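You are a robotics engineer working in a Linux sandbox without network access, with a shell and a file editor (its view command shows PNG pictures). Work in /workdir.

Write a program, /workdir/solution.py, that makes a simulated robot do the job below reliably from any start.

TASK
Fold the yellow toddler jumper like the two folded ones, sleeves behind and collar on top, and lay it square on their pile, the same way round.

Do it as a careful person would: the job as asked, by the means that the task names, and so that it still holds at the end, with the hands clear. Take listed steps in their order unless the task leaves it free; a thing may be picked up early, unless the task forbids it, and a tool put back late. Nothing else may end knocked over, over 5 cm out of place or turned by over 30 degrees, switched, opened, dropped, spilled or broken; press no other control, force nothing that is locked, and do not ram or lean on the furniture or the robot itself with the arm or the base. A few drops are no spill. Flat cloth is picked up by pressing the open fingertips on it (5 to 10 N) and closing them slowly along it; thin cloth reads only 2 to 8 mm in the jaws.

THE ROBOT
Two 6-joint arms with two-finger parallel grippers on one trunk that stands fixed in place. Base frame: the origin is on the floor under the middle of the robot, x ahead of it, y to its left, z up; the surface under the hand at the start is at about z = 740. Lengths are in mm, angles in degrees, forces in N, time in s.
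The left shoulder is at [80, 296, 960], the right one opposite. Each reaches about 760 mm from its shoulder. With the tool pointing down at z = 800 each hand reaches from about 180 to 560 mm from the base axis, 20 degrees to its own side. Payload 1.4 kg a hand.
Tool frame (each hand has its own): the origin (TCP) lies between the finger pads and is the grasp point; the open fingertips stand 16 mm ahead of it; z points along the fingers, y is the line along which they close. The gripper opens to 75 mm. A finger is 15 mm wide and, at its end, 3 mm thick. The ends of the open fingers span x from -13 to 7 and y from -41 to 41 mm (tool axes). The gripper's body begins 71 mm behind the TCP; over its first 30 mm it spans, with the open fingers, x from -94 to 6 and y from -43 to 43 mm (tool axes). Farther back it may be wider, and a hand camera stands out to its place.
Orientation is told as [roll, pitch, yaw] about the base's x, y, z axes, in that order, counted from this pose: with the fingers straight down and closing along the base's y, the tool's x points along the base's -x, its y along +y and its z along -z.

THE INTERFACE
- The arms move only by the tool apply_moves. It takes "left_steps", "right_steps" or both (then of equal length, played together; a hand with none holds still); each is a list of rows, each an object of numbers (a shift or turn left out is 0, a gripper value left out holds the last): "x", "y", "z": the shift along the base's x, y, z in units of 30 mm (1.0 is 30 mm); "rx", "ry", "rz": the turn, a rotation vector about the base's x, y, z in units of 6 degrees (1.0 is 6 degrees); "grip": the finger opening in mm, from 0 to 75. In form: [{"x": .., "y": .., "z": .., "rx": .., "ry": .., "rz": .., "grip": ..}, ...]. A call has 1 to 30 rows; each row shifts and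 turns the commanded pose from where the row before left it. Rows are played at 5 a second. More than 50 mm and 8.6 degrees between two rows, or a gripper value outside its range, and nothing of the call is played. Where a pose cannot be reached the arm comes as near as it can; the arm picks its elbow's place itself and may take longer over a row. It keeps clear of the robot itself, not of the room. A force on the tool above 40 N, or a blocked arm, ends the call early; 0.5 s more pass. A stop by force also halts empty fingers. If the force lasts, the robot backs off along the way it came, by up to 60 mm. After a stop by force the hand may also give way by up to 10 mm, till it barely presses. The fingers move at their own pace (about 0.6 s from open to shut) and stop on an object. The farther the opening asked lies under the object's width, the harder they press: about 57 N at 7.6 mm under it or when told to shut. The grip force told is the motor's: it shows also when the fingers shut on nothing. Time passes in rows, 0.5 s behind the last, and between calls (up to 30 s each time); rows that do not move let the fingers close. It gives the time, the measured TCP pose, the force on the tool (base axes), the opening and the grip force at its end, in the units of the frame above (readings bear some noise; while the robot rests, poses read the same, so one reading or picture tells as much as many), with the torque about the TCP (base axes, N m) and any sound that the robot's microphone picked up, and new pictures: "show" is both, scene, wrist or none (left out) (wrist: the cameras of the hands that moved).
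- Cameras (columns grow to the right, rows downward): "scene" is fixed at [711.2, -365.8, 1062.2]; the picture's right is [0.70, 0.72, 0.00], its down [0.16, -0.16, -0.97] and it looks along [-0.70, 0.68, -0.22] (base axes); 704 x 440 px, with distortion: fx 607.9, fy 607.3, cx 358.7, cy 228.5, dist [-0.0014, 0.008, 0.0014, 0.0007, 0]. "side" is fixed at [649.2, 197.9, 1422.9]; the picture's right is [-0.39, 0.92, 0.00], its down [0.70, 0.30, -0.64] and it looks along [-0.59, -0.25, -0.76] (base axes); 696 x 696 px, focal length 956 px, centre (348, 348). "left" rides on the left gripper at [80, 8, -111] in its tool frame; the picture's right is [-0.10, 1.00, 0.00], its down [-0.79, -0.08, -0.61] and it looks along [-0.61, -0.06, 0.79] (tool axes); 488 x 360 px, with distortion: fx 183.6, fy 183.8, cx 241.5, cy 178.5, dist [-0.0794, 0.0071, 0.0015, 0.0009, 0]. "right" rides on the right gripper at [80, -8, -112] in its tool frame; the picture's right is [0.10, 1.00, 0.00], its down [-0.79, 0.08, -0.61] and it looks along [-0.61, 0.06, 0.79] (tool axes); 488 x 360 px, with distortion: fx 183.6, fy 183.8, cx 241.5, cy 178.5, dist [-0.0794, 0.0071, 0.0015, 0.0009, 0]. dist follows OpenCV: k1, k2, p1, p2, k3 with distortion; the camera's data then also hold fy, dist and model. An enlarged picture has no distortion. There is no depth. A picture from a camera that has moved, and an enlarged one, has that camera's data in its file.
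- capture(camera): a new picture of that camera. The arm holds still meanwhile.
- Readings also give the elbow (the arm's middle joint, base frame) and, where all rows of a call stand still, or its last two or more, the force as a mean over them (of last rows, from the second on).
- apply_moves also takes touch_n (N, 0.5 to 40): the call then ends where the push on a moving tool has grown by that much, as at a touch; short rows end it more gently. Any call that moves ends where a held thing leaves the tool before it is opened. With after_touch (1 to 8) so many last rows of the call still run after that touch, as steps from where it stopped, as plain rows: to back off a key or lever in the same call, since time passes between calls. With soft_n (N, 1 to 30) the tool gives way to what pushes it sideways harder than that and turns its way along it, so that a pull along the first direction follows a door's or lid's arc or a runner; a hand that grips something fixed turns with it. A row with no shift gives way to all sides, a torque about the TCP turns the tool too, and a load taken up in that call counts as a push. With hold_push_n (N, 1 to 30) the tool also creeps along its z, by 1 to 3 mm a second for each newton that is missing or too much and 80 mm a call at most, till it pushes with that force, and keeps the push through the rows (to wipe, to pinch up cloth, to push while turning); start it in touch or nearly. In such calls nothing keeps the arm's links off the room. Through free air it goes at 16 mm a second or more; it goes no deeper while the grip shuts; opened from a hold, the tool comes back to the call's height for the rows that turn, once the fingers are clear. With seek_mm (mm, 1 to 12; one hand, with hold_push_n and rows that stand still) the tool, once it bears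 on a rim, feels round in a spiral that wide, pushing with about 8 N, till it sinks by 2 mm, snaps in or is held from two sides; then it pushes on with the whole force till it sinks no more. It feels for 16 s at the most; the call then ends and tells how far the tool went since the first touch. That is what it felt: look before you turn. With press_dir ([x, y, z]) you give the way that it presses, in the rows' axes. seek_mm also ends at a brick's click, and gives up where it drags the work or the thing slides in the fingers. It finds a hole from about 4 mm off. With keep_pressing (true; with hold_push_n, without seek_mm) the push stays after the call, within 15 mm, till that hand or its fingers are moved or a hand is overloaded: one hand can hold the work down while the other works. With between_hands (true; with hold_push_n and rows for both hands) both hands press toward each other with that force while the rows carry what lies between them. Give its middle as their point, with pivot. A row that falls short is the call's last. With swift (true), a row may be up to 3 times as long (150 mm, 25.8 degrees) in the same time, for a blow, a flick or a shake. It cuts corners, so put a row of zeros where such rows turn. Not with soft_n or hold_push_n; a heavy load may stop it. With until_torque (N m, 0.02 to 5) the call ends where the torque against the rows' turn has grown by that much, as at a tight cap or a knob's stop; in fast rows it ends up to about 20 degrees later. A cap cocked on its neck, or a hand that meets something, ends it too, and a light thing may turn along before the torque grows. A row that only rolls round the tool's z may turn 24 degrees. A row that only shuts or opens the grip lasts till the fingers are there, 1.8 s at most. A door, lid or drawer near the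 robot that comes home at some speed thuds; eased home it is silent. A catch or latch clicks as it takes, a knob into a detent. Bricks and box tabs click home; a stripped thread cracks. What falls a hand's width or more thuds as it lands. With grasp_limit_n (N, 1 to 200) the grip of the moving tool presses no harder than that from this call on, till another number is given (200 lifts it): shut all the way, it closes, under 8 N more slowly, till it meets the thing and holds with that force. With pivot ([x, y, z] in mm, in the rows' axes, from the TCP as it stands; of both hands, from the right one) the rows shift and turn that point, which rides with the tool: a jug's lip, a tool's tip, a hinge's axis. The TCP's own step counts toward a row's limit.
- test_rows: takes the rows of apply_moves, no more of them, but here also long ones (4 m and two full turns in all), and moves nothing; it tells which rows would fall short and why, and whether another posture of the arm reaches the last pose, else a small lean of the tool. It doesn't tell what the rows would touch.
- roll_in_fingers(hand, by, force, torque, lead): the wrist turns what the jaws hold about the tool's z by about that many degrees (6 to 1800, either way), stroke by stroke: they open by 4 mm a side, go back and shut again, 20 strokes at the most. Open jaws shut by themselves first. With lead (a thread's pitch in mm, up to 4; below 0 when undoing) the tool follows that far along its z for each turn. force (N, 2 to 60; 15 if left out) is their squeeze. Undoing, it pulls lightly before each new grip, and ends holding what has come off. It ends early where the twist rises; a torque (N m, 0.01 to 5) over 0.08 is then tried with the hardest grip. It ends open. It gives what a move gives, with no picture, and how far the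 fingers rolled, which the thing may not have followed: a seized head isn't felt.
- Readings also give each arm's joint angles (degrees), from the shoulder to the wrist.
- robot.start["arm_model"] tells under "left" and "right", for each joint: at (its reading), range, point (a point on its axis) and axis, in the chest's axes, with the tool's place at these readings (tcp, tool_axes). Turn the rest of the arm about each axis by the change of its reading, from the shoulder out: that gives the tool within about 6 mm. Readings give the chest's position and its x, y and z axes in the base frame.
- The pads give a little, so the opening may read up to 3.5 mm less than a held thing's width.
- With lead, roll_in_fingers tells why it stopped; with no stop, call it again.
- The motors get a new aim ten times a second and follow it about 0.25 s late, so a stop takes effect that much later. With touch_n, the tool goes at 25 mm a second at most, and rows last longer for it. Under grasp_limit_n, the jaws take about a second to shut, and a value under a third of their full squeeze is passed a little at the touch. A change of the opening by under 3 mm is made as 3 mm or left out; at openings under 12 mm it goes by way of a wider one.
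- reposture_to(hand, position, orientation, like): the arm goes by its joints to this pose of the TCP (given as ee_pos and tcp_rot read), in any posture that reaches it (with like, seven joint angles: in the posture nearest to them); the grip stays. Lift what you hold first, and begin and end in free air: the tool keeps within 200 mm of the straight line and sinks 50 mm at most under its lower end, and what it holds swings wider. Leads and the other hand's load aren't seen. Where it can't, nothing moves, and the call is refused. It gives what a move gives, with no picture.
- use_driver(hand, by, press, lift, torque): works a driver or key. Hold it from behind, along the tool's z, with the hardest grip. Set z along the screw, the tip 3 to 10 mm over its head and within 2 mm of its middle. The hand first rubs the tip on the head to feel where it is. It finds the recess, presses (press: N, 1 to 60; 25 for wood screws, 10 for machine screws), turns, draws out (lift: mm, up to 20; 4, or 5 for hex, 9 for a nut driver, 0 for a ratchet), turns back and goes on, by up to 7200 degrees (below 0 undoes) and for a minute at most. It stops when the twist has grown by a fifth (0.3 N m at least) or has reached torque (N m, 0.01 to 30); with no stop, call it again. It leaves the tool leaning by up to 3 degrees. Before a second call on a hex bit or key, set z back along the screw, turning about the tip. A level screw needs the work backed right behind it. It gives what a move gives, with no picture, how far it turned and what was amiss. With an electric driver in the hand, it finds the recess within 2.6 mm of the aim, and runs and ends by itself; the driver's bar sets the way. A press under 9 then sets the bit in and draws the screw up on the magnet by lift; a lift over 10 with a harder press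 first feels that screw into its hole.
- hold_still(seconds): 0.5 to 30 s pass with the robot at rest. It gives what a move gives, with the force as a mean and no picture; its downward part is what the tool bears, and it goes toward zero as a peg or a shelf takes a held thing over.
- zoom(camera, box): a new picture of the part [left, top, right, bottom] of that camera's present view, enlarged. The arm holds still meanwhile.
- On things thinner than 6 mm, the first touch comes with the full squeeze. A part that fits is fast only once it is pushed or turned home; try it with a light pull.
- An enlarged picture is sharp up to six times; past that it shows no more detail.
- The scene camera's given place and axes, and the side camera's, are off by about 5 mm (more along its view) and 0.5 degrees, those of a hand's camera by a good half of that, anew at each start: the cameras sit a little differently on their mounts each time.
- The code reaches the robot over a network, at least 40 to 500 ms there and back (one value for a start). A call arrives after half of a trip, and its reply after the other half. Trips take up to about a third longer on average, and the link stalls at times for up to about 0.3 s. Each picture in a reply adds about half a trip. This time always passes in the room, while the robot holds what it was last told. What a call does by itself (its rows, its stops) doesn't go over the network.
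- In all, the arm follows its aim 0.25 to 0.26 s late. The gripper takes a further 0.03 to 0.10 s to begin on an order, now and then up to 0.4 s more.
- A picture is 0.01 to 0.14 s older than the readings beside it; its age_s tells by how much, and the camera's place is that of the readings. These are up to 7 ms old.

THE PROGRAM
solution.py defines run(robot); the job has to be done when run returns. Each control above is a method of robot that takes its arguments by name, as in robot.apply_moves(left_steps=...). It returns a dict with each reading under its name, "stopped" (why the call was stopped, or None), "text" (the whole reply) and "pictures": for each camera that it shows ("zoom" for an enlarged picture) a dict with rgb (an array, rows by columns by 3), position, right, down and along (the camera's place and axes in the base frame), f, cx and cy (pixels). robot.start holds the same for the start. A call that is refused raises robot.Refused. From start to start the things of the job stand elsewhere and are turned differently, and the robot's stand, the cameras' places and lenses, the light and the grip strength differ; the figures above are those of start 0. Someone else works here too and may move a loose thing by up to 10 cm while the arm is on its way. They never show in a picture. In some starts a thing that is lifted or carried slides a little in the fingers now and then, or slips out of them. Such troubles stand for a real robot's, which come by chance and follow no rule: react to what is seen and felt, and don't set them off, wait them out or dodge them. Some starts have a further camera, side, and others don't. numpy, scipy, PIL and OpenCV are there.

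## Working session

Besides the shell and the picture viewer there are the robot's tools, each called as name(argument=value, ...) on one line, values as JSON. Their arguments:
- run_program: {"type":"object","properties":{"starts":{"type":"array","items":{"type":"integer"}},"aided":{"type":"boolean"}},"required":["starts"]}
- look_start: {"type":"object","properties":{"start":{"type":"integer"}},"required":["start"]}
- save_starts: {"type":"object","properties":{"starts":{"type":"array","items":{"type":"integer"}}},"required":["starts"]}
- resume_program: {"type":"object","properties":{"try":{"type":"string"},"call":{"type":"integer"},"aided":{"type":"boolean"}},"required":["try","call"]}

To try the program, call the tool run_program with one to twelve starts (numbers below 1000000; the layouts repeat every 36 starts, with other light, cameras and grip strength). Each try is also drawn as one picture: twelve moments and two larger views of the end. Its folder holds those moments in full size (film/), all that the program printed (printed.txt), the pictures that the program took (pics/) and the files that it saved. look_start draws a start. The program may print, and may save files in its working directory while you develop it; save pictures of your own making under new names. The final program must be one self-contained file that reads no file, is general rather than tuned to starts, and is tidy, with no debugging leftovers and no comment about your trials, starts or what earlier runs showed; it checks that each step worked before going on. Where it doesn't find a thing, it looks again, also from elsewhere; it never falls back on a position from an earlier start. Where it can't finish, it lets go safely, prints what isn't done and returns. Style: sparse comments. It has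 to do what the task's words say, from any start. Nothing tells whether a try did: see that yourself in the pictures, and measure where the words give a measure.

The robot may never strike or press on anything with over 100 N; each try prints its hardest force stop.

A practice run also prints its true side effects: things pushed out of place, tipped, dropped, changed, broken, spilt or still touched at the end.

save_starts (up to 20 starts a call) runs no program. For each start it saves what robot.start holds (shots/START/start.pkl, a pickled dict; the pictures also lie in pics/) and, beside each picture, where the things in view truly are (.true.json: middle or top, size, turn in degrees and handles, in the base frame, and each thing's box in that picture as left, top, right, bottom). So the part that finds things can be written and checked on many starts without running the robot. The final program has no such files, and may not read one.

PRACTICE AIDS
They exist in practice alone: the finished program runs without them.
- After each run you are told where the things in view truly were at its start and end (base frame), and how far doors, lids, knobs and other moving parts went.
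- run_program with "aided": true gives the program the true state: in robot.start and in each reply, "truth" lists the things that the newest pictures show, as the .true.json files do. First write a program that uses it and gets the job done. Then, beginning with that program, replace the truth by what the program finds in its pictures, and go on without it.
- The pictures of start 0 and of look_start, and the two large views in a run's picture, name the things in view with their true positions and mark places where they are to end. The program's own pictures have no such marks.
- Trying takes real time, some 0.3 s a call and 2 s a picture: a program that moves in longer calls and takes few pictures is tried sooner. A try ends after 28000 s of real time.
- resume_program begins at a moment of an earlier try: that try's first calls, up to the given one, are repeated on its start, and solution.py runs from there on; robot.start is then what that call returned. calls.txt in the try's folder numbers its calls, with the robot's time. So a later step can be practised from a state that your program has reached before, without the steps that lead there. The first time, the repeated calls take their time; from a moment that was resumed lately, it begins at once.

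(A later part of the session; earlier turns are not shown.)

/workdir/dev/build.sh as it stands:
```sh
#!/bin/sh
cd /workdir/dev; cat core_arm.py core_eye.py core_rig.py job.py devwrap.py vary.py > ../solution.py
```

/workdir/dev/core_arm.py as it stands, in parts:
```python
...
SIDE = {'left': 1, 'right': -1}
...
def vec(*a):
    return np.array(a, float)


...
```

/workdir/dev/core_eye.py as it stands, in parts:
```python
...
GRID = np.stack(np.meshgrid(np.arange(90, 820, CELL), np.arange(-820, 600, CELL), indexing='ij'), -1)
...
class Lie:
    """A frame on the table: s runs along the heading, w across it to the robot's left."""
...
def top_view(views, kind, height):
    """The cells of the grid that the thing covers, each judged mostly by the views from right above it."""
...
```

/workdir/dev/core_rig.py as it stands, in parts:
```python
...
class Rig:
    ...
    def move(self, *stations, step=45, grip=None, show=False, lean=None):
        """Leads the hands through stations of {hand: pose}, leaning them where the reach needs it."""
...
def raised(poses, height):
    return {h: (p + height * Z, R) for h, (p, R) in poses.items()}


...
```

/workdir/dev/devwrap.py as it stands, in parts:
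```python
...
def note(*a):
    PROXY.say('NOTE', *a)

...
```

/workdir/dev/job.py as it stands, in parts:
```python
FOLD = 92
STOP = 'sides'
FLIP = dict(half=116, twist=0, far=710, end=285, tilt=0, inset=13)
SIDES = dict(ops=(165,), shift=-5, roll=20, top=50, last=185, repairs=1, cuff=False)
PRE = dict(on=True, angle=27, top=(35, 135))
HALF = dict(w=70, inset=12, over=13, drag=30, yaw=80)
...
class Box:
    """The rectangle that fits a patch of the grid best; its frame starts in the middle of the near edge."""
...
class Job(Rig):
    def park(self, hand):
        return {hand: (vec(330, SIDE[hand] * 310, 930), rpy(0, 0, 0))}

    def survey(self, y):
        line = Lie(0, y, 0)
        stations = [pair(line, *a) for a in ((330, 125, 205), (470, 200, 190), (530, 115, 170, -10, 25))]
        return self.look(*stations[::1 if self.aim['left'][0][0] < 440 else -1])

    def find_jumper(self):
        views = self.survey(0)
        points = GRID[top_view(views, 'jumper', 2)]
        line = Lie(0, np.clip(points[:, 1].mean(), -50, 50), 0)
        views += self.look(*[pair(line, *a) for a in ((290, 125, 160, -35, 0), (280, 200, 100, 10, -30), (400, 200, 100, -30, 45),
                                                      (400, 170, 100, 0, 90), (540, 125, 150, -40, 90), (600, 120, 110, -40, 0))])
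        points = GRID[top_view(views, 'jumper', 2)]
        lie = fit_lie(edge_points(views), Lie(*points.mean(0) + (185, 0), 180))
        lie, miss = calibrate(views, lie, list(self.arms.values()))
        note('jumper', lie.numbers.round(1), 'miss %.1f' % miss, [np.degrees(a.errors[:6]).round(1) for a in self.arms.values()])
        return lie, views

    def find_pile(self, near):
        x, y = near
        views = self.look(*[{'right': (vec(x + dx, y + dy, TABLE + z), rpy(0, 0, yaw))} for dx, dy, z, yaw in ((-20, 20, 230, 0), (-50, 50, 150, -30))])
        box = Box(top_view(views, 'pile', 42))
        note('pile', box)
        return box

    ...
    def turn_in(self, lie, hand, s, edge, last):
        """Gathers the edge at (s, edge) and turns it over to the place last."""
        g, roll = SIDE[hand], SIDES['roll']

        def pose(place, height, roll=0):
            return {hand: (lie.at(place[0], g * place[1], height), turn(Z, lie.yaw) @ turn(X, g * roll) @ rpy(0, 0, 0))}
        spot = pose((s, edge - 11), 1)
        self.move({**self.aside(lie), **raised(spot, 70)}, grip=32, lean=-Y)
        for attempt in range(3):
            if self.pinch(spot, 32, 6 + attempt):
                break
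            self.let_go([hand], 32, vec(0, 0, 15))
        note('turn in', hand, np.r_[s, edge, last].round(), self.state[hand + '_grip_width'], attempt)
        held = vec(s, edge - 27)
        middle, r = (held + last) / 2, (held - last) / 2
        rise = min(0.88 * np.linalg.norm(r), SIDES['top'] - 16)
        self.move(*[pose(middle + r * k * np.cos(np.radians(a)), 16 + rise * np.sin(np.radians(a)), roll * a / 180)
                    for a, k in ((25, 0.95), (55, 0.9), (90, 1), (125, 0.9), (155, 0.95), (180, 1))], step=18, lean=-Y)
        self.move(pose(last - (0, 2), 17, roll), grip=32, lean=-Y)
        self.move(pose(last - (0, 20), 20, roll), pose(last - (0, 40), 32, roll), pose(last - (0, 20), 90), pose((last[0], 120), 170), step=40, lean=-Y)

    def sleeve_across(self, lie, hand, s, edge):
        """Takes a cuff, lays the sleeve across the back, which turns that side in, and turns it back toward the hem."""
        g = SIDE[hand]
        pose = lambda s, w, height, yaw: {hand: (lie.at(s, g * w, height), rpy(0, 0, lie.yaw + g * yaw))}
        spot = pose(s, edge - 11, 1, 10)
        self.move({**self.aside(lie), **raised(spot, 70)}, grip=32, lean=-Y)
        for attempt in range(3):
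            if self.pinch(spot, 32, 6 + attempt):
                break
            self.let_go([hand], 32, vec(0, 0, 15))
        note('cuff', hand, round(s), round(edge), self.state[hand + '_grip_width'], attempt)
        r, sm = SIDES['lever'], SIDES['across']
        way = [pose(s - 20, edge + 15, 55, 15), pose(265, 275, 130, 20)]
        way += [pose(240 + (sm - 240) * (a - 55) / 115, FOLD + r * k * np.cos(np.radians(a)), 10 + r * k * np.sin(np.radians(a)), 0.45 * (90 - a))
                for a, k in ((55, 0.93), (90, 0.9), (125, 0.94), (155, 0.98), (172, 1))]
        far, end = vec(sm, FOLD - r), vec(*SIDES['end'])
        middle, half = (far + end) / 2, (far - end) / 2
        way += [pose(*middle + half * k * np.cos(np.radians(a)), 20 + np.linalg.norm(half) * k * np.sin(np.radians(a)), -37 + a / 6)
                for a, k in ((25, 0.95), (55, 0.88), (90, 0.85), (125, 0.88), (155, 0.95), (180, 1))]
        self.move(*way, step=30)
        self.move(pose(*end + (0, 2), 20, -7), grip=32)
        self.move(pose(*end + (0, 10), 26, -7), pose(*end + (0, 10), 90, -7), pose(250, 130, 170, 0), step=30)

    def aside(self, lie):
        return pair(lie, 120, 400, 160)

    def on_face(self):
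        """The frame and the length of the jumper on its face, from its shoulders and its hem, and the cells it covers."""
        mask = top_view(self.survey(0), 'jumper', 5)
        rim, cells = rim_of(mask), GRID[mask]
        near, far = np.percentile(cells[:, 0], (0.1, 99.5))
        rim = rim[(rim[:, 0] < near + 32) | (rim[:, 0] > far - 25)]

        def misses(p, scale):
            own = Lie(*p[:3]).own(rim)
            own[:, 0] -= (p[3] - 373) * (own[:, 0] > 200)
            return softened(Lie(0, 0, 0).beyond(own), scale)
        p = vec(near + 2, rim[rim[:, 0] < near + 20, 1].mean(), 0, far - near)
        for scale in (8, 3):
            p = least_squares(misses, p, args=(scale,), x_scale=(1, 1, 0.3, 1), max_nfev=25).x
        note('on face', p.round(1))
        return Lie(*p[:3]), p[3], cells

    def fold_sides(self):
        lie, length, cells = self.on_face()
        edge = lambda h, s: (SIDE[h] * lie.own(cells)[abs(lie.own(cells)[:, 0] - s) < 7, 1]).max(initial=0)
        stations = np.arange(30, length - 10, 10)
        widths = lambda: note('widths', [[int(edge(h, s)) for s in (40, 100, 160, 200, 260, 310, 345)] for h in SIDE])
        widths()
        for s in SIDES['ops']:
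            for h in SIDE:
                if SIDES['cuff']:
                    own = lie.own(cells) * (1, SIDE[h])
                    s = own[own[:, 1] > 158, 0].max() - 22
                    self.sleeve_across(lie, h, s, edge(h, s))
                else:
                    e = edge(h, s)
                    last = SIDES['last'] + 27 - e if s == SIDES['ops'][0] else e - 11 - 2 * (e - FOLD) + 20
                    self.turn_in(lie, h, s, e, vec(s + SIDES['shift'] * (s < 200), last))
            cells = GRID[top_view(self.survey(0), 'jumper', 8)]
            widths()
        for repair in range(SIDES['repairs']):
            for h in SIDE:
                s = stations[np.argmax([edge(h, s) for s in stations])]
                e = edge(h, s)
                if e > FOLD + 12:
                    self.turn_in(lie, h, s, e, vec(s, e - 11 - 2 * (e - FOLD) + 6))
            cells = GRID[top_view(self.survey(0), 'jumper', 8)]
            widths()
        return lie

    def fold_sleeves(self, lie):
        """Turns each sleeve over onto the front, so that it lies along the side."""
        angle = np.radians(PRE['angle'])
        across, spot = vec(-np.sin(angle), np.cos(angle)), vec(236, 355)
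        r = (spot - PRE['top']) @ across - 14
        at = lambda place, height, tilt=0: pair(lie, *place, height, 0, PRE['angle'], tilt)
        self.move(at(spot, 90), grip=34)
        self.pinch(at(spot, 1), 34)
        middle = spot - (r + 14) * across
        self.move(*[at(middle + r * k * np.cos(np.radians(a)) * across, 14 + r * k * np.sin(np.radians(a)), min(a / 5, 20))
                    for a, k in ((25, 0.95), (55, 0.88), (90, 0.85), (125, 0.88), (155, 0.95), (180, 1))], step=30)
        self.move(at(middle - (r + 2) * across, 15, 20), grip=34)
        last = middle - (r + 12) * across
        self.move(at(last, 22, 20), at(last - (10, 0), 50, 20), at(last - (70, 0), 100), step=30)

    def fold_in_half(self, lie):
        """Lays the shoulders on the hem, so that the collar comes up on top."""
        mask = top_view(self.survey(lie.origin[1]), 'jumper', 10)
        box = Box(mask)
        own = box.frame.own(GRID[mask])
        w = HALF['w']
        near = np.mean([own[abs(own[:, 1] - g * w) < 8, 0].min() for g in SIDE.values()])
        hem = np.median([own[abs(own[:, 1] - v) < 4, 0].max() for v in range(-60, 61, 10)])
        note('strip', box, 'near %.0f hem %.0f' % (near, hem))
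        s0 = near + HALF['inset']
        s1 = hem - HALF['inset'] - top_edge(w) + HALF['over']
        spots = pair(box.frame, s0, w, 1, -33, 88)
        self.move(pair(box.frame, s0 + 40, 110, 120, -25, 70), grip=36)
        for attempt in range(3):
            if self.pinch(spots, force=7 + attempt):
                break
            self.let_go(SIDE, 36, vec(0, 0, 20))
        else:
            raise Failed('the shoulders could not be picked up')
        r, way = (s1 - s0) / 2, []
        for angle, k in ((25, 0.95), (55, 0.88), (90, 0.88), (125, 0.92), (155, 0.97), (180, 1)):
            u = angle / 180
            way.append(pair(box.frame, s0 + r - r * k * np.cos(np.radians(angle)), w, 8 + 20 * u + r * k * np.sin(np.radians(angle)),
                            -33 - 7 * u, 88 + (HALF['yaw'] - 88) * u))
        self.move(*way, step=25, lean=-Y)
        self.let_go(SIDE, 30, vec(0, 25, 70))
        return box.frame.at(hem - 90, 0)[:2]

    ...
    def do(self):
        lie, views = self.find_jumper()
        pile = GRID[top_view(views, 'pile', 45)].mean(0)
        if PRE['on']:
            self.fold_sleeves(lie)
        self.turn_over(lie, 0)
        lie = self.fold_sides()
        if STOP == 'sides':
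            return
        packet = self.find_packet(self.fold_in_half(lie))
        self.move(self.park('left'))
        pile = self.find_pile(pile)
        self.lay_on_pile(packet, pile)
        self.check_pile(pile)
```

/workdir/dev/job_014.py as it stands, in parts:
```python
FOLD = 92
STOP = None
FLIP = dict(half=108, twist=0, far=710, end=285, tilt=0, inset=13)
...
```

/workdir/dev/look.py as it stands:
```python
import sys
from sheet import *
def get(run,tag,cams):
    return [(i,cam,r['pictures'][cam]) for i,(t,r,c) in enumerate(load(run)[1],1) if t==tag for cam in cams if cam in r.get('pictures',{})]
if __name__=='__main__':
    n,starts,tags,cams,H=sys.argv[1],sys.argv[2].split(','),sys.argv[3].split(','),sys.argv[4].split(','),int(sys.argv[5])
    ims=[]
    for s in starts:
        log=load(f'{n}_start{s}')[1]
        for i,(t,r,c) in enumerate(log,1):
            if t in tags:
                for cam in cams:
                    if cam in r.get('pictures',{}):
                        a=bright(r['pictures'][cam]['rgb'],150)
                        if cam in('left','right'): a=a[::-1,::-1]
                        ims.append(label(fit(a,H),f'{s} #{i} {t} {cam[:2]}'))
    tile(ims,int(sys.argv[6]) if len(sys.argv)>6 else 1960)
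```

```bash
cd /workdir/dev; cp job.py job_017.py; python3 - <<'E'
import re
s=open('job.py').read()
s=s.replace("STOP = 'sides'","STOP = None")
s=s.replace("SIDES = dict(ops=(165,), shift=-5, roll=20, top=50, last=185, repairs=1, cuff=False)","SIDES = dict(s=178, shift=-5, roll=20, top=52, last=12, repairs=1, limit=13)")
s=s.replace("vec(330, SIDE[hand] * 310, 930)","vec(340, SIDE[hand] * 275, 910)")
s=s.replace("(290, 125, 160, -35, 0)","(325, 125, 160, -30, 0)")
a=s.index("    def sleeve_across"); b=s.index("    def on_face")
s=s[:a]+s[b:]
s=s.replace("self.move({**self.aside(lie), **raised(spot, 70)}","self.move({**self.park('left'), **self.park('right'), **raised(spot, 70)}")
s=s.replace("return Lie(*p[:3]), p[3], cells","return Lie(*p[:3]), p[3], mask")
a=s.index("    def fold_sides"); b=s.index("    def fold_sleeves")
s=s[:a]+'''    def fold_sides(self):
        lie, length, mask = self.on_face()

        def edge(h, s):
            own = lie.own(GRID[mask])
            return (SIDE[h] * own[abs(own[:, 0] - s) < 7, 1]).max(initial=0)
        stations = np.arange(30, length - 10, 10)
        widths = lambda: note('widths', [[int(edge(h, s)) for s in (40, 100, 160, 200, 260, 310, 345)] for h in SIDE])
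        widths()
        for h in SIDE:
            s = SIDES['s']
            e = edge(h, s)
            self.turn_in(lie, h, s, e, vec(s + SIDES['shift'], SIDES['last'] + 0.3 * (192 - e)))
        mask = top_view(self.survey(0), 'jumper', 8)
        widths()
        for repair in range(SIDES['repairs']):
            wide = [h for h in SIDE if max(edge(h, s) for s in stations) > FOLD + SIDES['limit']]
            for h in wide:
                s = stations[np.argmax([edge(h, s) for s in stations])]
                e = edge(h, s)
                self.turn_in(lie, h, s, e, vec(s, e - 11 - 2 * (e - FOLD) + 12))
            if wide:
                mask = top_view(self.survey(0), 'jumper', 8)
                widths()
        return mask

'''+s[b:]
s=s.replace('''    def fold_in_half(self, lie):
        """Lays the shoulders on the hem, so that the collar comes up on top."""
        mask = top_view(self.survey(lie.origin[1]), 'jumper', 10)
''','''    def fold_in_half(self, mask):
        """Lays the shoulders on the hem, so that the collar comes up on top."""
''')
s=s.replace("lie = self.fold_sides()","mask = self.fold_sides()").replace("self.fold_in_half(lie)","self.fold_in_half(mask)")
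s=s.replace("""        box = Box(top_view(views, 'pile', 42))
""","""        box = Box(top_view(views, 'pile', 40))
""")
open('job.py','w').write(s)
E
cat > vary.py <<'E'

def vary(start):
    if start is None: return
    k = start % 12
    half, top, angle = ((122, (35, 135), 27), (122, (38, 143), 25), (128, (39, 146), 25), (119, (36, 138), 28))[k % 4]
    FLIP.update(half=half); PRE.update(top=top, angle=angle)
    SIDES.update(last=(16, 8, 12)[k // 4])
    HALF.update(over=(13, 5, 13)[k % 3], w=(70, 70, 62)[k % 3])
    note('variant', half, top, angle, SIDES['last'], HALF)
E
./build.sh; V=1 python3 fake.py 12 15 18 30 2>&1 | cut -c1-220
```

```text
NOTE variant 122 (35, 135) 27 16 {'w': 70, 'inset': 12, 'over': 13, 'drag': 30, 'yaw': 80}
NOTE jumper [650.3  50.1 180. ] miss 0.3 [array([ 0.1,  0. , -0.3,  0.3,  0. ,  0. ]), array([ 0.1,  0.1, -0.4,  0.4, -0. ,  0. ])]
NOTE on face [ 2.347e+02  3.000e-01 -0.000e+00  3.693e+02]
NOTE widths [[151, 189, 205, 213, 211, 209, 207], [150, 190, 204, 214, 212, 210, 208]]
NOTE turn in left [178. 210. 173.  11.] 4 0
NOTE turn in right [178. 210. 173.  11.] 4 0
NOTE widths [[91, 91, 89, 89, 89, 89, 89], [92, 92, 90, 90, 90, 90, 90]]
NOTE strip middle [423.   0.] yaw 0.0 size 372 x 182 out 8 near 6 hem 371
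NOTE packet middle [522.   0.] yaw -0.1 size 178 x 182 out 2
NOTE pile middle [ 405. -454.] yaw 0.2 size 187 x 188 out 5
NOTE floor -31.6
NOTE clamp 4
NOTE on pile middle [ 402. -453.] yaw 0.0 size 178 x 185 out 2 off [-3.  0.]
NOTE variant 119 (36, 138) 28 16 {'w': 70, 'inset': 12, 'over': 13, 'drag': 30, 'yaw': 80}
NOTE jumper [650.6 -99.4 180.1] miss 0.3 [array([ 0. ,  0.1, -0.4,  0.4, -0. ,  0. ]), array([ 0.1,  0. , -0.3,  0.3,  0. , -0. ])]
NOTE on face [2.357e+02 2.000e-01 0.000e+00 3.683e+02]
NOTE widths [[151, 189, 205, 213, 211, 209, 207], [150, 190, 204, 214, 212, 210, 208]]
NOTE turn in left [178. 210. 173.  11.] 4 0
NOTE turn in right [178. 210. 173.  11.] 4 0
NOTE widths [[91, 91, 89, 89, 89, 89, 89], [92, 92, 90, 90, 90, 90, 90]]
NOTE strip middle [424.   0.] yaw 0.1 size 371 x 182 out 8 near 5 hem 371
NOTE packet middle [524.   0.] yaw -0.0 size 178 x 182 out 2
NOTE pile middle [ 405. -604.] yaw 0.2 size 188 x 188 out 2
NOTE floor -31.7
NOTE clamp 4
NOTE on pile middle [ 402. -603.] yaw 0.0 size 178 x 185 out 2 off [-3.  1.]
NOTE variant 128 (39, 146) 25 8 {'w': 70, 'inset': 12, 'over': 13, 'drag': 30, 'yaw': 80}
NOTE jumper [ 550.5 -100.1  180. ] miss 0.3 [array([ 0. ,  0.1, -0.5,  0.4, -0.1,  0. ]), array([ 0. ,  0.1, -0.4,  0.4,  0. ,  0. ])]
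NOTE on face [ 2.348e+02  2.000e-01 -1.000e-01  3.687e+02]
NOTE widths [[149, 189, 203, 214, 212, 210, 208], [150, 190, 204, 213, 211, 209, 207]]
NOTE turn in left [178. 210. 173.   3.] 4 0
NOTE turn in right [178. 210. 173.   3.] 4 0
NOTE widths [[89, 89, 89, 90, 90, 90, 90], [92, 92, 90, 89, 89, 89, 89]]
NOTE strip middle [423.  -0.] yaw -0.1 size 371 x 182 out 8 near 6 hem 371
NOTE packet middle [522.  -0.] yaw 0.0 size 178 x 182 out 2
NOTE pile middle [ 305. -604.] yaw 0.1 size 187 x 188 out 3
NOTE floor -31.6
NOTE clamp 4
NOTE on pile middle [ 302. -603.] yaw -0.0 size 178 x 184 out 2 off [-3.  0.]
NOTE variant 128 (39, 146) 25 8 {'w': 70, 'inset': 12, 'over': 13, 'drag': 30, 'yaw': 80}
NOTE jumper [550.4 -50.1 180. ] miss 0.3 [array([ 0.1,  0.1, -0.5,  0.5, -0. ,  0. ]), array([ 0.1,  0.1, -0.3,  0.4, -0. ,  0. ])]
NOTE on face [ 2.358e+02  1.000e-01 -0.000e+00  3.682e+02]
NOTE widths [[151, 189, 205, 213, 211, 210, 208], [152, 190, 206, 214, 212, 209, 207]]
NOTE turn in left [178. 210. 173.   3.] 4 0
NOTE turn in right [178. 210. 173.   3.] 4 0
NOTE widths [[91, 91, 89, 89, 89, 90, 90], [92, 92, 90, 90, 90, 89, 89]]
NOTE strip middle [424.  -0.] yaw -0.1 size 371 x 182 out 8 near 6 hem 370
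NOTE packet middle [523.  -0.] yaw 0.0 size 178 x 182 out 2
NOTE pile middle [ 305. -554.] yaw 0.2 size 188 x 188 out 3
NOTE floor -31.7
NOTE clamp 4
NOTE on pile middle [ 302. -553.] yaw 0.1 size 178 x 185 out 2 off [-3.  0.]
start 12
  time 168 calls 77
start 15
  time 172 calls 77
start 18
  time 172 calls 77
start 30
  time 171 calls 77
```

run_program(starts=[12,13,14,15,16,17,18,19,20,21,22,23])

```text
start 12: the program ran to its end; ended at 8 s after 4 calls; force stops 0; side effects: none; picture: runs/018_start12/film.png
truly, at the start (base frame, mm): yellow toddler jumper middle [463.0, 50.0, 742.0], its own corners (two of the hem, then the upper outer ends) [[362.0, 403.0, 746.0], [362.0, -303.0, 746.0], [605.0, -115.0, 741.0], [605.0, 214.0, 741.0]], the middle of its top edge [646.0, 50.0, 742.0], 100% lying open
truly, at the end (base frame, mm): yellow toddler jumper middle [463.0, 50.0, 742.0], its own corners (two of the hem, then the upper outer ends) [[362.0, 403.0, 746.0], [362.0, -303.0, 746.0], [605.0, -115.0, 741.0], [605.0, 214.0, 741.0]], the middle of its top edge [646.0, 50.0, 742.0], 100% lying open; folded toddler jumper middle [402.0, -454.0, 778.0], turned -89.0 degrees; folded toddler jumper middle [396.0, -447.0, 753.0], turned -91.0 degrees
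FAILED 4 Stopped('stopped in row 5 (right hand): the arm was blocked; the commanded pose is now the ['find_jumper', 'look', 'move', 'play']

start 13: the program ran to its end; ended at 223 s after 122 calls; force stops 0; side effects: none; picture: runs/018_start13/film.png
truly, at the start (base frame, mm): yellow toddler jumper middle [413.0, -50.0, 742.0], its own corners (two of the hem, then the upper outer ends) [[312.0, 303.0, 746.0], [312.0, -403.0, 746.0], [555.0, -215.0, 741.0], [555.0, 114.0, 741.0]], the middle of its top edge [596.0, -50.0, 742.0], 100% lying open; folded toddler jumper middle [352.0, -554.0, 778.0], turned -89.0 degrees; folded toddler jumper middle [346.0, -547.0, 753.0], turned -91.0 degrees
truly, at the end (base frame, mm): yellow toddler jumper middle [340.0, -555.0, 810.0], its own corners (two of the hem, then the upper outer ends) [[393.0, -524.0, 807.0], [387.0, -612.0, 797.0], [408.0, -585.0, 794.0], [411.0, -507.0, 793.0]], the middle of its top edge [450.0, -553.0, 779.0], 23% lying open; folded toddler jumper middle [350.0, -554.0, 778.0], turned -89.0 degrees; folded toddler jumper middle [345.0, -546.0, 753.0], turned -92.0 degrees; green muslin middle [408.0, -851.0, 758.0], its own corners [[396.0, -854.0, 741.0], [370.0, -932.0, 741.0], [476.0, -905.0, 741.0], [507.0, -773.0, 741.0]], 29% lying open

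start 14: the program ran to its end; ended at 262 s after 124 calls; force stops 0; side effects: none; picture: runs/018_start14/film.png
truly, at the start (base frame, mm): yellow toddler jumper middle [363.0, -50.0, 742.0], its own corners (two of the hem, then the upper outer ends) [[262.0, 303.0, 746.0], [262.0, -403.0, 746.0], [505.0, -214.0, 741.0], [505.0, 114.0, 741.0]], the middle of its top edge [546.0, -50.0, 742.0], 100% lying open; folded toddler jumper middle [302.0, -554.0, 778.0], turned -89.0 degrees; folded toddler jumper middle [296.0, -547.0, 753.0], turned -91.0 degrees
truly, at the end (base frame, mm): yellow toddler jumper middle [302.0, -551.0, 811.0], its own corners (two of the hem, then the upper outer ends) [[348.0, -526.0, 817.0], [353.0, -587.0, 794.0], [375.0, -578.0, 797.0], [382.0, -514.0, 794.0]], the middle of its top edge [387.0, -580.0, 793.0], 20% lying open; folded toddler jumper middle [301.0, -554.0, 778.0], turned -89.0 degrees; folded toddler jumper middle [296.0, -547.0, 753.0], turned -91.0 degrees; green muslin middle [358.0, -851.0, 758.0], its own corners [[346.0, -854.0, 741.0], [320.0, -932.0, 741.0], [426.0, -905.0, 741.0], [457.0, -773.0, 741.0]], 29% lying open

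start 15: the program ran to its end; ended at 243 s after 124 calls; force stops 0; side effects: none; picture: runs/018_start15/film.png
truly, at the start (base frame, mm): yellow toddler jumper middle [463.0, -100.0, 742.0], its own corners (two of the hem, then the upper outer ends) [[362.0, 253.0, 746.0], [362.0, -453.0, 746.0], [605.0, -265.0, 741.0], [605.0, 64.0, 741.0]], the middle of its top edge [646.0, -100.0, 742.0], 100% lying open; folded toddler jumper middle [402.0, -604.0, 778.0], turned -89.0 degrees; folded toddler jumper middle [396.0, -597.0, 753.0], turned -91.0 degrees
truly, at the end (base frame, mm): yellow toddler jumper middle [399.0, -605.0, 811.0], its own corners (two of the hem, then the upper outer ends) [[456.0, -544.0, 794.0], [442.0, -649.0, 796.0], [487.0, -643.0, 793.0], [455.0, -565.0, 804.0]], the middle of its top edge [465.0, -614.0, 792.0], 21% lying open; folded toddler jumper middle [402.0, -604.0, 778.0], turned -89.0 degrees; folded toddler jumper middle [396.0, -597.0, 753.0], turned -91.0 degrees; green muslin middle [458.0, -901.0, 758.0], its own corners [[446.0, -904.0, 741.0], [420.0, -982.0, 741.0], [526.0, -955.0, 741.0], [557.0, -823.0, 741.0]], 29% lying open

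start 16: the program ran to its end; ended at 200 s after 101 calls; force stops 0; side effects: wren jumper is still touched; picture: runs/018_start16/film.png
truly, at the start (base frame, mm): yellow toddler jumper middle [413.0, 50.0, 742.0], its own corners (two of the hem, then the upper outer ends) [[312.0, 403.0, 746.0], [312.0, -303.0, 746.0], [555.0, -115.0, 741.0], [555.0, 214.0, 741.0]], the middle of its top edge [596.0, 50.0, 742.0], 100% lying open; folded toddler jumper middle [352.0, -454.0, 778.0], turned -89.0 degrees; folded toddler jumper middle [346.0, -447.0, 753.0], turned -91.0 degrees
truly, at the end (base frame, mm): yellow toddler jumper middle [355.0, -461.0, 810.0], its own corners (two of the hem, then the upper outer ends) [[430.0, -435.0, 796.0], [405.0, -465.0, 810.0], [429.0, -509.0, 805.0], [409.0, -421.0, 816.0]], the middle of its top edge [437.0, -470.0, 799.0], 19% lying open; folded toddler jumper middle [352.0, -454.0, 778.0], turned -89.0 degrees; folded toddler jumper middle [346.0, -447.0, 753.0], turned -91.0 degrees; green muslin middle [408.0, -751.0, 758.0], its own corners [[396.0, -754.0, 741.0], [370.0, -832.0, 741.0], [476.0, -805.0, 741.0], [507.0, -673.0, 741.0]], 29% lying open
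FAILED 101 Stopped('out of reach') ['lay_on_pile', 'move', 'play']

start 17: the program ran to its end; ended at 197 s after 105 calls; force stops 0; side effects: none; picture: runs/018_start17/film.png
truly, at the start (base frame, mm): yellow toddler jumper middle [413.0, 0.0, 742.0], its own corners (two of the hem, then the upper outer ends) [[312.0, 353.0, 746.0], [312.0, -353.0, 746.0], [555.0, -165.0, 741.0], [555.0, 164.0, 741.0]], the middle of its top edge [596.0, 0.0, 742.0], 100% lying open; folded toddler jumper middle [352.0, -504.0, 778.0], turned -89.0 degrees; folded toddler jumper middle [346.0, -497.0, 753.0], turned -91.0 degrees
truly, at the end (base frame, mm): yellow toddler jumper middle [345.0, -504.0, 811.0], its own corners (two of the hem, then the upper outer ends) [[396.0, -490.0, 810.0], [379.0, -543.0, 799.0], [388.0, -583.0, 799.0], [402.0, -467.0, 797.0]], the middle of its top edge [447.0, -515.0, 780.0], 21% lying open; folded toddler jumper middle [351.0, -504.0, 778.0], turned -89.0 degrees; folded toddler jumper middle [346.0, -497.0, 753.0], turned -91.0 degrees; green muslin middle [408.0, -801.0, 758.0], its own corners [[396.0, -804.0, 741.0], [370.0, -882.0, 741.0], [476.0, -855.0, 741.0], [507.0, -723.0, 741.0]], 29% lying open

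start 18: the program ran to its end; ended at 220 s after 118 calls; force stops 0; side effects: none; picture: runs/018_start18/film.png
truly, at the start (base frame, mm): yellow toddler jumper middle [363.0, -100.0, 742.0], its own corners (two of the hem, then the upper outer ends) [[262.0, 253.0, 746.0], [262.0, -453.0, 746.0], [505.0, -264.0, 741.0], [505.0, 64.0, 741.0]], the middle of its top edge [546.0, -100.0, 742.0], 100% lying open; folded toddler jumper middle [302.0, -604.0, 778.0], turned -89.0 degrees; folded toddler jumper middle [296.0, -597.0, 753.0], turned -91.0 degrees
truly, at the end (base frame, mm): yellow toddler jumper middle [294.0, -608.0, 810.0], its own corners (two of the hem, then the upper outer ends) [[363.0, -564.0, 798.0], [343.0, -643.0, 801.0], [340.0, -657.0, 811.0], [355.0, -559.0, 808.0]], the middle of its top edge [396.0, -605.0, 802.0], 22% lying open; folded toddler jumper middle [301.0, -604.0, 778.0], turned -89.0 degrees; folded toddler jumper middle [295.0, -597.0, 753.0], turned -91.0 degrees; green muslin middle [358.0, -901.0, 758.0], its own corners [[346.0, -904.0, 741.0], [320.0, -982.0, 741.0], [426.0, -955.0, 741.0], [457.0, -823.0, 741.0]], 29% lying open

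start 19: the program ran to its end; ended at 182 s after 105 calls; force stops 0; side effects: none; picture: runs/018_start19/film.png
truly, at the start (base frame, mm): yellow toddler jumper middle [463.0, -50.0, 742.0], its own corners (two of the hem, then the upper outer ends) [[362.0, 303.0, 746.0], [362.0, -403.0, 746.0], [605.0, -215.0, 741.0], [605.0, 114.0, 741.0]], the middle of its top edge [646.0, -50.0, 742.0], 100% lying open; folded toddler jumper middle [402.0, -554.0, 778.0], turned -89.0 degrees; folded toddler jumper middle [396.0, -547.0, 753.0], turned -91.0 degrees
truly, at the end (base frame, mm): yellow toddler jumper middle [386.0, -565.0, 809.0], its own corners (two of the hem, then the upper outer ends) [[427.0, -521.0, 803.0], [425.0, -592.0, 797.0], [470.0, -617.0, 792.0], [461.0, -523.0, 792.0]], the middle of its top edge [483.0, -572.0, 793.0], 23% lying open; folded toddler jumper middle [402.0, -554.0, 778.0], turned -89.0 degrees; folded toddler jumper middle [396.0, -547.0, 753.0], turned -91.0 degrees; green muslin middle [458.0, -851.0, 758.0], its own corners [[446.0, -854.0, 741.0], [420.0, -932.0, 741.0], [526.0, -905.0, 741.0], [557.0, -773.0, 741.0]], 29% lying open

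start 20: the program ran to its end; ended at 164 s after 90 calls; force stops 0; side effects: wren jumper is still touched; picture: runs/018_start20/film.png
truly, at the start (base frame, mm): yellow toddler jumper middle [363.0, 50.0, 742.0], its own corners (two of the hem, then the upper outer ends) [[262.0, 403.0, 746.0], [262.0, -303.0, 746.0], [505.0, -114.0, 741.0], [505.0, 214.0, 741.0]], the middle of its top edge [546.0, 50.0, 742.0], 100% lying open; folded toddler jumper middle [302.0, -454.0, 778.0], turned -89.0 degrees; folded toddler jumper middle [296.0, -447.0, 753.0], turned -91.0 degrees
truly, at the end (base frame, mm): yellow toddler jumper middle [291.0, -459.0, 808.0], its own corners (two of the hem, then the upper outer ends) [[343.0, -426.0, 801.0], [330.0, -488.0, 798.0], [366.0, -513.0, 800.0], [362.0, -420.0, 801.0]], the middle of its top edge [392.0, -464.0, 794.0], 22% lying open; folded toddler jumper middle [302.0, -454.0, 778.0], turned -89.0 degrees; folded toddler jumper middle [296.0, -447.0, 753.0], turned -91.0 degrees; green muslin middle [358.0, -751.0, 758.0], its own corners [[346.0, -754.0, 741.0], [320.0, -832.0, 741.0], [426.0, -805.0, 741.0], [457.0, -673.0, 741.0]], 29% lying open
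FAILED 90 Stopped('out of reach') ['lay_on_pile', 'move', 'play']

start 21: the program ran to its end; ended at 203 s after 110 calls; force stops 0; side effects: none; picture: runs/018_start21/film.png
truly, at the start (base frame, mm): yellow toddler jumper middle [463.0, 50.0, 742.0], its own corners (two of the hem, then the upper outer ends) [[362.0, 403.0, 746.0], [362.0, -303.0, 746.0], [605.0, -114.0, 741.0], [605.0, 214.0, 741.0]], the middle of its top edge [646.0, 50.0, 742.0], 100% lying open; folded toddler jumper middle [402.0, -454.0, 778.0], turned -89.0 degrees; folded toddler jumper middle [396.0, -446.0, 753.0], turned -91.0 degrees
truly, at the end (base frame, mm): yellow toddler jumper middle [399.0, -450.0, 810.0], its own corners (two of the hem, then the upper outer ends) [[471.0, -417.0, 800.0], [460.0, -470.0, 802.0], [457.0, -479.0, 803.0], [446.0, -396.0, 801.0]], the middle of its top edge [493.0, -455.0, 814.0], 20% lying open; folded toddler jumper middle [401.0, -454.0, 778.0], turned -88.0 degrees; folded toddler jumper middle [395.0, -446.0, 753.0], turned -91.0 degrees; green muslin middle [458.0, -751.0, 758.0], its own corners [[446.0, -753.0, 741.0], [420.0, -832.0, 741.0], [526.0, -805.0, 741.0], [557.0, -673.0, 741.0]], 29% lying open

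start 22: the program ran to its end; ended at 193 s after 110 calls; force stops 0; side effects: none; picture: runs/018_start22/film.png
truly, at the start (base frame, mm): yellow toddler jumper middle [413.0, -50.0, 742.0], its own corners (two of the hem, then the upper outer ends) [[312.0, 303.0, 746.0], [312.0, -403.0, 746.0], [555.0, -215.0, 741.0], [555.0, 114.0, 741.0]], the middle of its top edge [596.0, -50.0, 742.0], 100% lying open; folded toddler jumper middle [352.0, -554.0, 778.0], turned -89.0 degrees; folded toddler jumper middle [346.0, -547.0, 753.0], turned -91.0 degrees
truly, at the end (base frame, mm): yellow toddler jumper middle [369.0, -544.0, 803.0], its own corners (two of the hem, then the upper outer ends) [[471.0, -354.0, 743.0], [417.0, -601.0, 799.0], [406.0, -602.0, 807.0], [431.0, -481.0, 800.0]], the middle of its top edge [435.0, -572.0, 813.0], 25% lying open; folded toddler jumper middle [351.0, -554.0, 778.0], turned -89.0 degrees; folded toddler jumper middle [346.0, -547.0, 753.0], turned -91.0 degrees; green muslin middle [408.0, -851.0, 758.0], its own corners [[396.0, -854.0, 741.0], [370.0, -932.0, 741.0], [476.0, -905.0, 741.0], [507.0, -773.0, 741.0]], 29% lying open

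start 23: the program ran to its end; ended at 203 s after 118 calls; force stops 0; side effects: none; picture: runs/018_start23/film.png
truly, at the start (base frame, mm): yellow toddler jumper middle [363.0, -50.0, 742.0], its own corners (two of the hem, then the upper outer ends) [[262.0, 303.0, 746.0], [262.0, -403.0, 746.0], [505.0, -214.0, 741.0], [505.0, 114.0, 741.0]], the middle of its top edge [546.0, -50.0, 742.0], 100% lying open; folded toddler jumper middle [302.0, -554.0, 778.0], turned -89.0 degrees; folded toddler jumper middle [296.0, -547.0, 753.0], turned -91.0 degrees
truly, at the end (base frame, mm): yellow toddler jumper middle [297.0, -556.0, 811.0], its own corners (two of the hem, then the upper outer ends) [[350.0, -519.0, 795.0], [349.0, -587.0, 799.0], [354.0, -609.0, 792.0], [358.0, -527.0, 812.0]], the middle of its top edge [394.0, -573.0, 799.0], 20% lying open; folded toddler jumper middle [301.0, -554.0, 778.0], turned -89.0 degrees; folded toddler jumper middle [296.0, -547.0, 753.0], turned -91.0 degrees; green muslin middle [358.0, -851.0, 758.0], its own corners [[346.0, -854.0, 741.0], [320.0, -932.0, 741.0], [426.0, -905.0, 741.0], [457.0, -773.0, 741.0]], 29% lying open
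```

```bash
cd /workdir/dev; python3 tv.py 018 13,14,15,17,18,19,21,22,23 find_packet,check_pile 150 0.92
```

```text
(no output)
```

View /workdir/v/a.png

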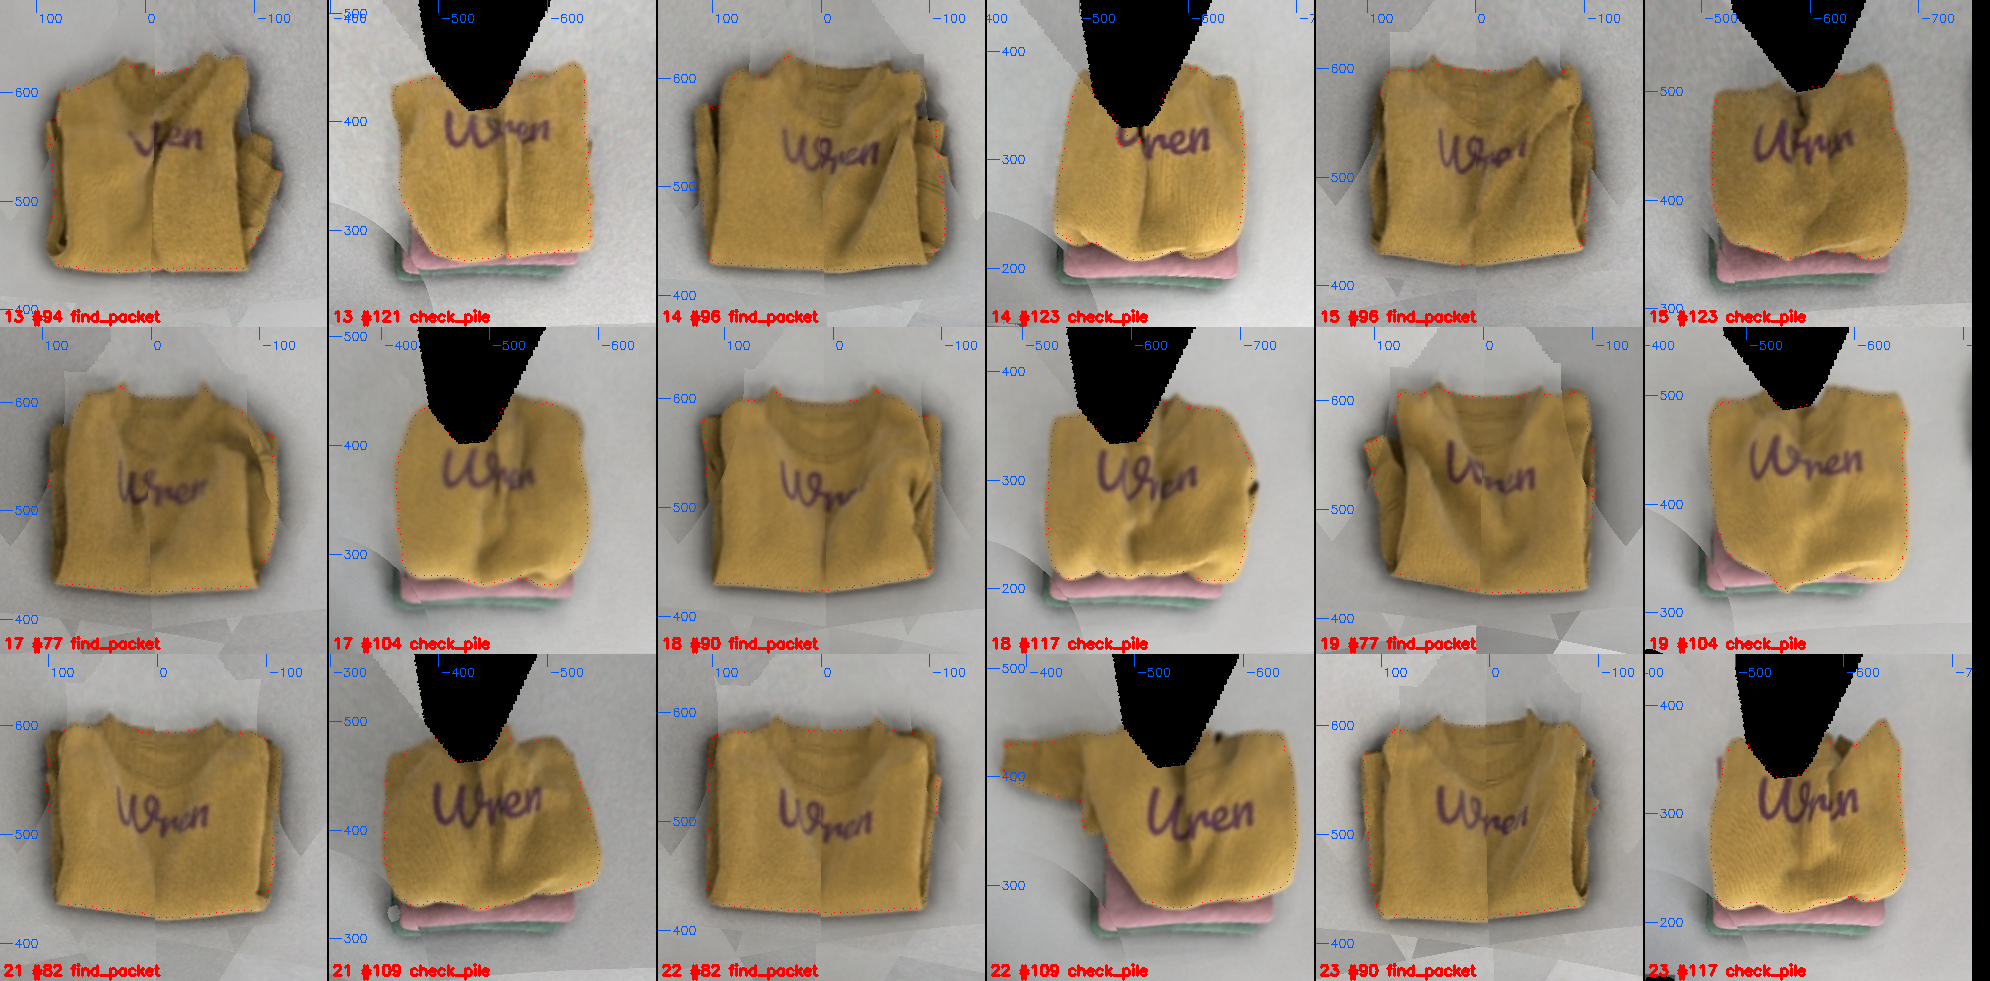

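View /workdir/runs/018_start21/film.png

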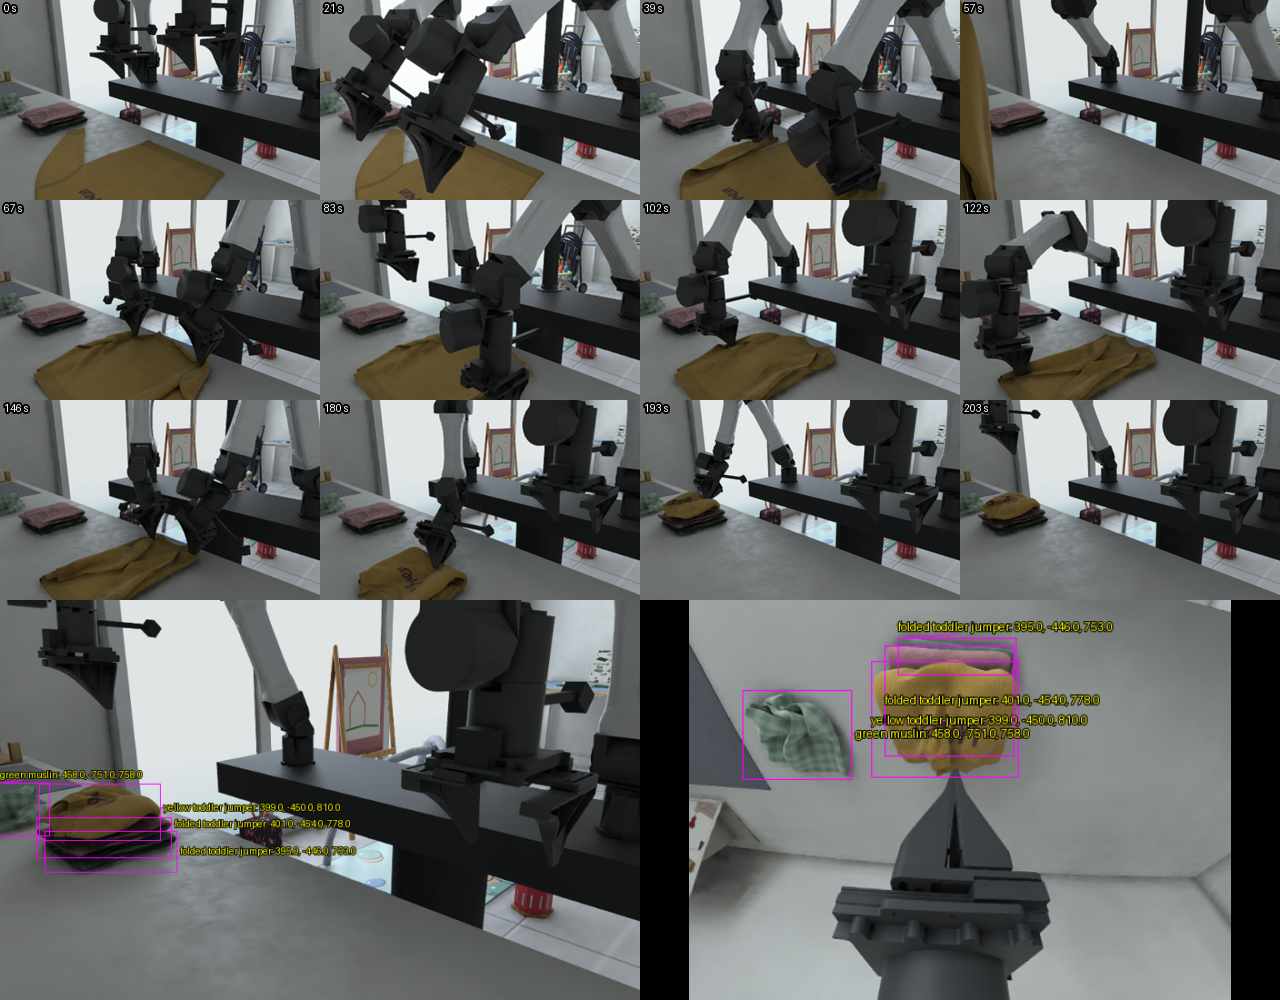

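```bash
cd /workdir/dev; python3 look.py 018 21,22 lay_on_pile scene,side 300; cp ../v/a.png ../v/b.png; for s in 21 22 13 16; do grep "NOTE" ../runs/018_start$s/log.txt | tail -7 | cut -c1-200; done; grep -A3 "^#4 " ../runs/018_start12/log.txt | cut -c1-400; grep -B6 -A3 "reach" ../runs/018_start16/log.txt | cut -c1-400
```

```text
NOTE widths [[101, 100, 98, 101, 98, 101, 100], [99, 95, 96, 97, 97, 92, 91]]
NOTE strip middle [422.  -1.] yaw -0.8 size 358 x 196 out 11 near 3 hem 358
NOTE packet middle [513.  -4.] yaw -1.9 size 169 x 209 out 10
NOTE pile middle [ 401. -449.] yaw 1.2 size 171 x 172 out 3
NOTE floor 0.5
NOTE clamp 6.4
NOTE on pile middle [ 407. -446.] yaw 4.6 size 142 x 190 out 18 off [6. 2.]
NOTE widths [[105, 104, 100, 104, 99, 95, 95], [94, 93, 93, 91, 94, 98, 92]]
NOTE strip middle [414.  -0.] yaw -0.4 size 359 x 195 out 12 near 1 hem 358
NOTE packet middle [502.   1.] yaw -1.4 size 167 x 207 out 9
NOTE pile middle [ 352. -549.] yaw 1.5 size 169 x 171 out 3
NOTE floor 0.7
NOTE clamp 6.0
NOTE on pile middle [ 360. -515.] yaw 1.6 size 152 x 264 out 12 off [ 8. 34.]
NOTE widths [[93, 91, 83, 83, 77, 77, 85], [97, 92, 92, 92, 94, 102, 94]]
NOTE strip middle [421.  -2.] yaw -2.5 size 356 x 177 out 11 near 4 hem 356
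NOTE packet middle [529. -13.] yaw 0.2 size 185 x 201 out 15
NOTE pile middle [ 353. -551.] yaw 1.5 size 170 x 170 out 3
NOTE floor -0.3
NOTE clamp 6.8
NOTE on pile middle [ 358. -551.] yaw 3.9 size 164 x 173 out 8 off [ 5. -0.]
NOTE widths [[97, 97, 95, 95, 95, 93, 97], [94, 98, 96, 94, 84, 82, 78]]
NOTE strip middle [416.   7.] yaw 0.3 size 359 x 190 out 12 near 3 hem 357
NOTE packet middle [510.   9.] yaw 2.1 size 169 x 196 out 10
NOTE pile middle [ 340. -457.] yaw 0.5 size 172 x 173 out 3
NOTE floor 1.5
NOTE clamp 6.6
NOTE FAILED Stopped('out of reach') [('do', 669), ('lay_on_pile', 646), ('move', 371), ('play', 360)]
#4 find_jumper/look apply_moves t=7.7 real 12 stopped in row 5 (right hand): the arm was blocked; the commanded pose is now the measured one
    l 5 tip [325.7 163.6 902.3] [-0.3, -30.2, 0.1] err [0.8 1.5 2.3] F [-0.5, 0.5, 0.5] w 0.0 42.5
    r 5 tip [326.1 -84.4 898. ] [1.8, -30.8, -0.4] err [ 1.1  3.5 -2. ] F [-0.4, -2.0, -0.5] w 0.0 37.9
    | stops so far: 1
#96 lay_on_pile apply_moves t=194.4 real 1457 
    r 16 tip [ 435.3 -464.4  999.8] [41.5, -2.7, -67.7] err [-3.4 -1.8 -3.3] F [-0.4, 0.4, -1.3] w 6.6 33.6
#97 lay_on_pile capture t=None real 1460 
#98 lay_on_pile capture t=None real 1464 
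#99 lay_on_pile apply_moves t=199.4 real 1519 
    r 19 tip [ 298.2 -465.3  815.4] [55.1, -4.7, -67.8] err [13.3 -2.4 13.9] F [0.7, -0.4, 0.9] w 6.6 33.5
    | right hand out of reach, approached as far as the arm can: row 19 (row 19: the arm would meet the robot's body; short by 14.0 mm and 1.0 degrees)
#100 lay_on_pile capture t=None real 1524 
#101 lay_on_pile capture t=None real 1529 
NOTE FAILED Stopped('out of reach') [('do', 669), ('lay_on_pile', 646), ('move', 371), ('play', 360)]
```

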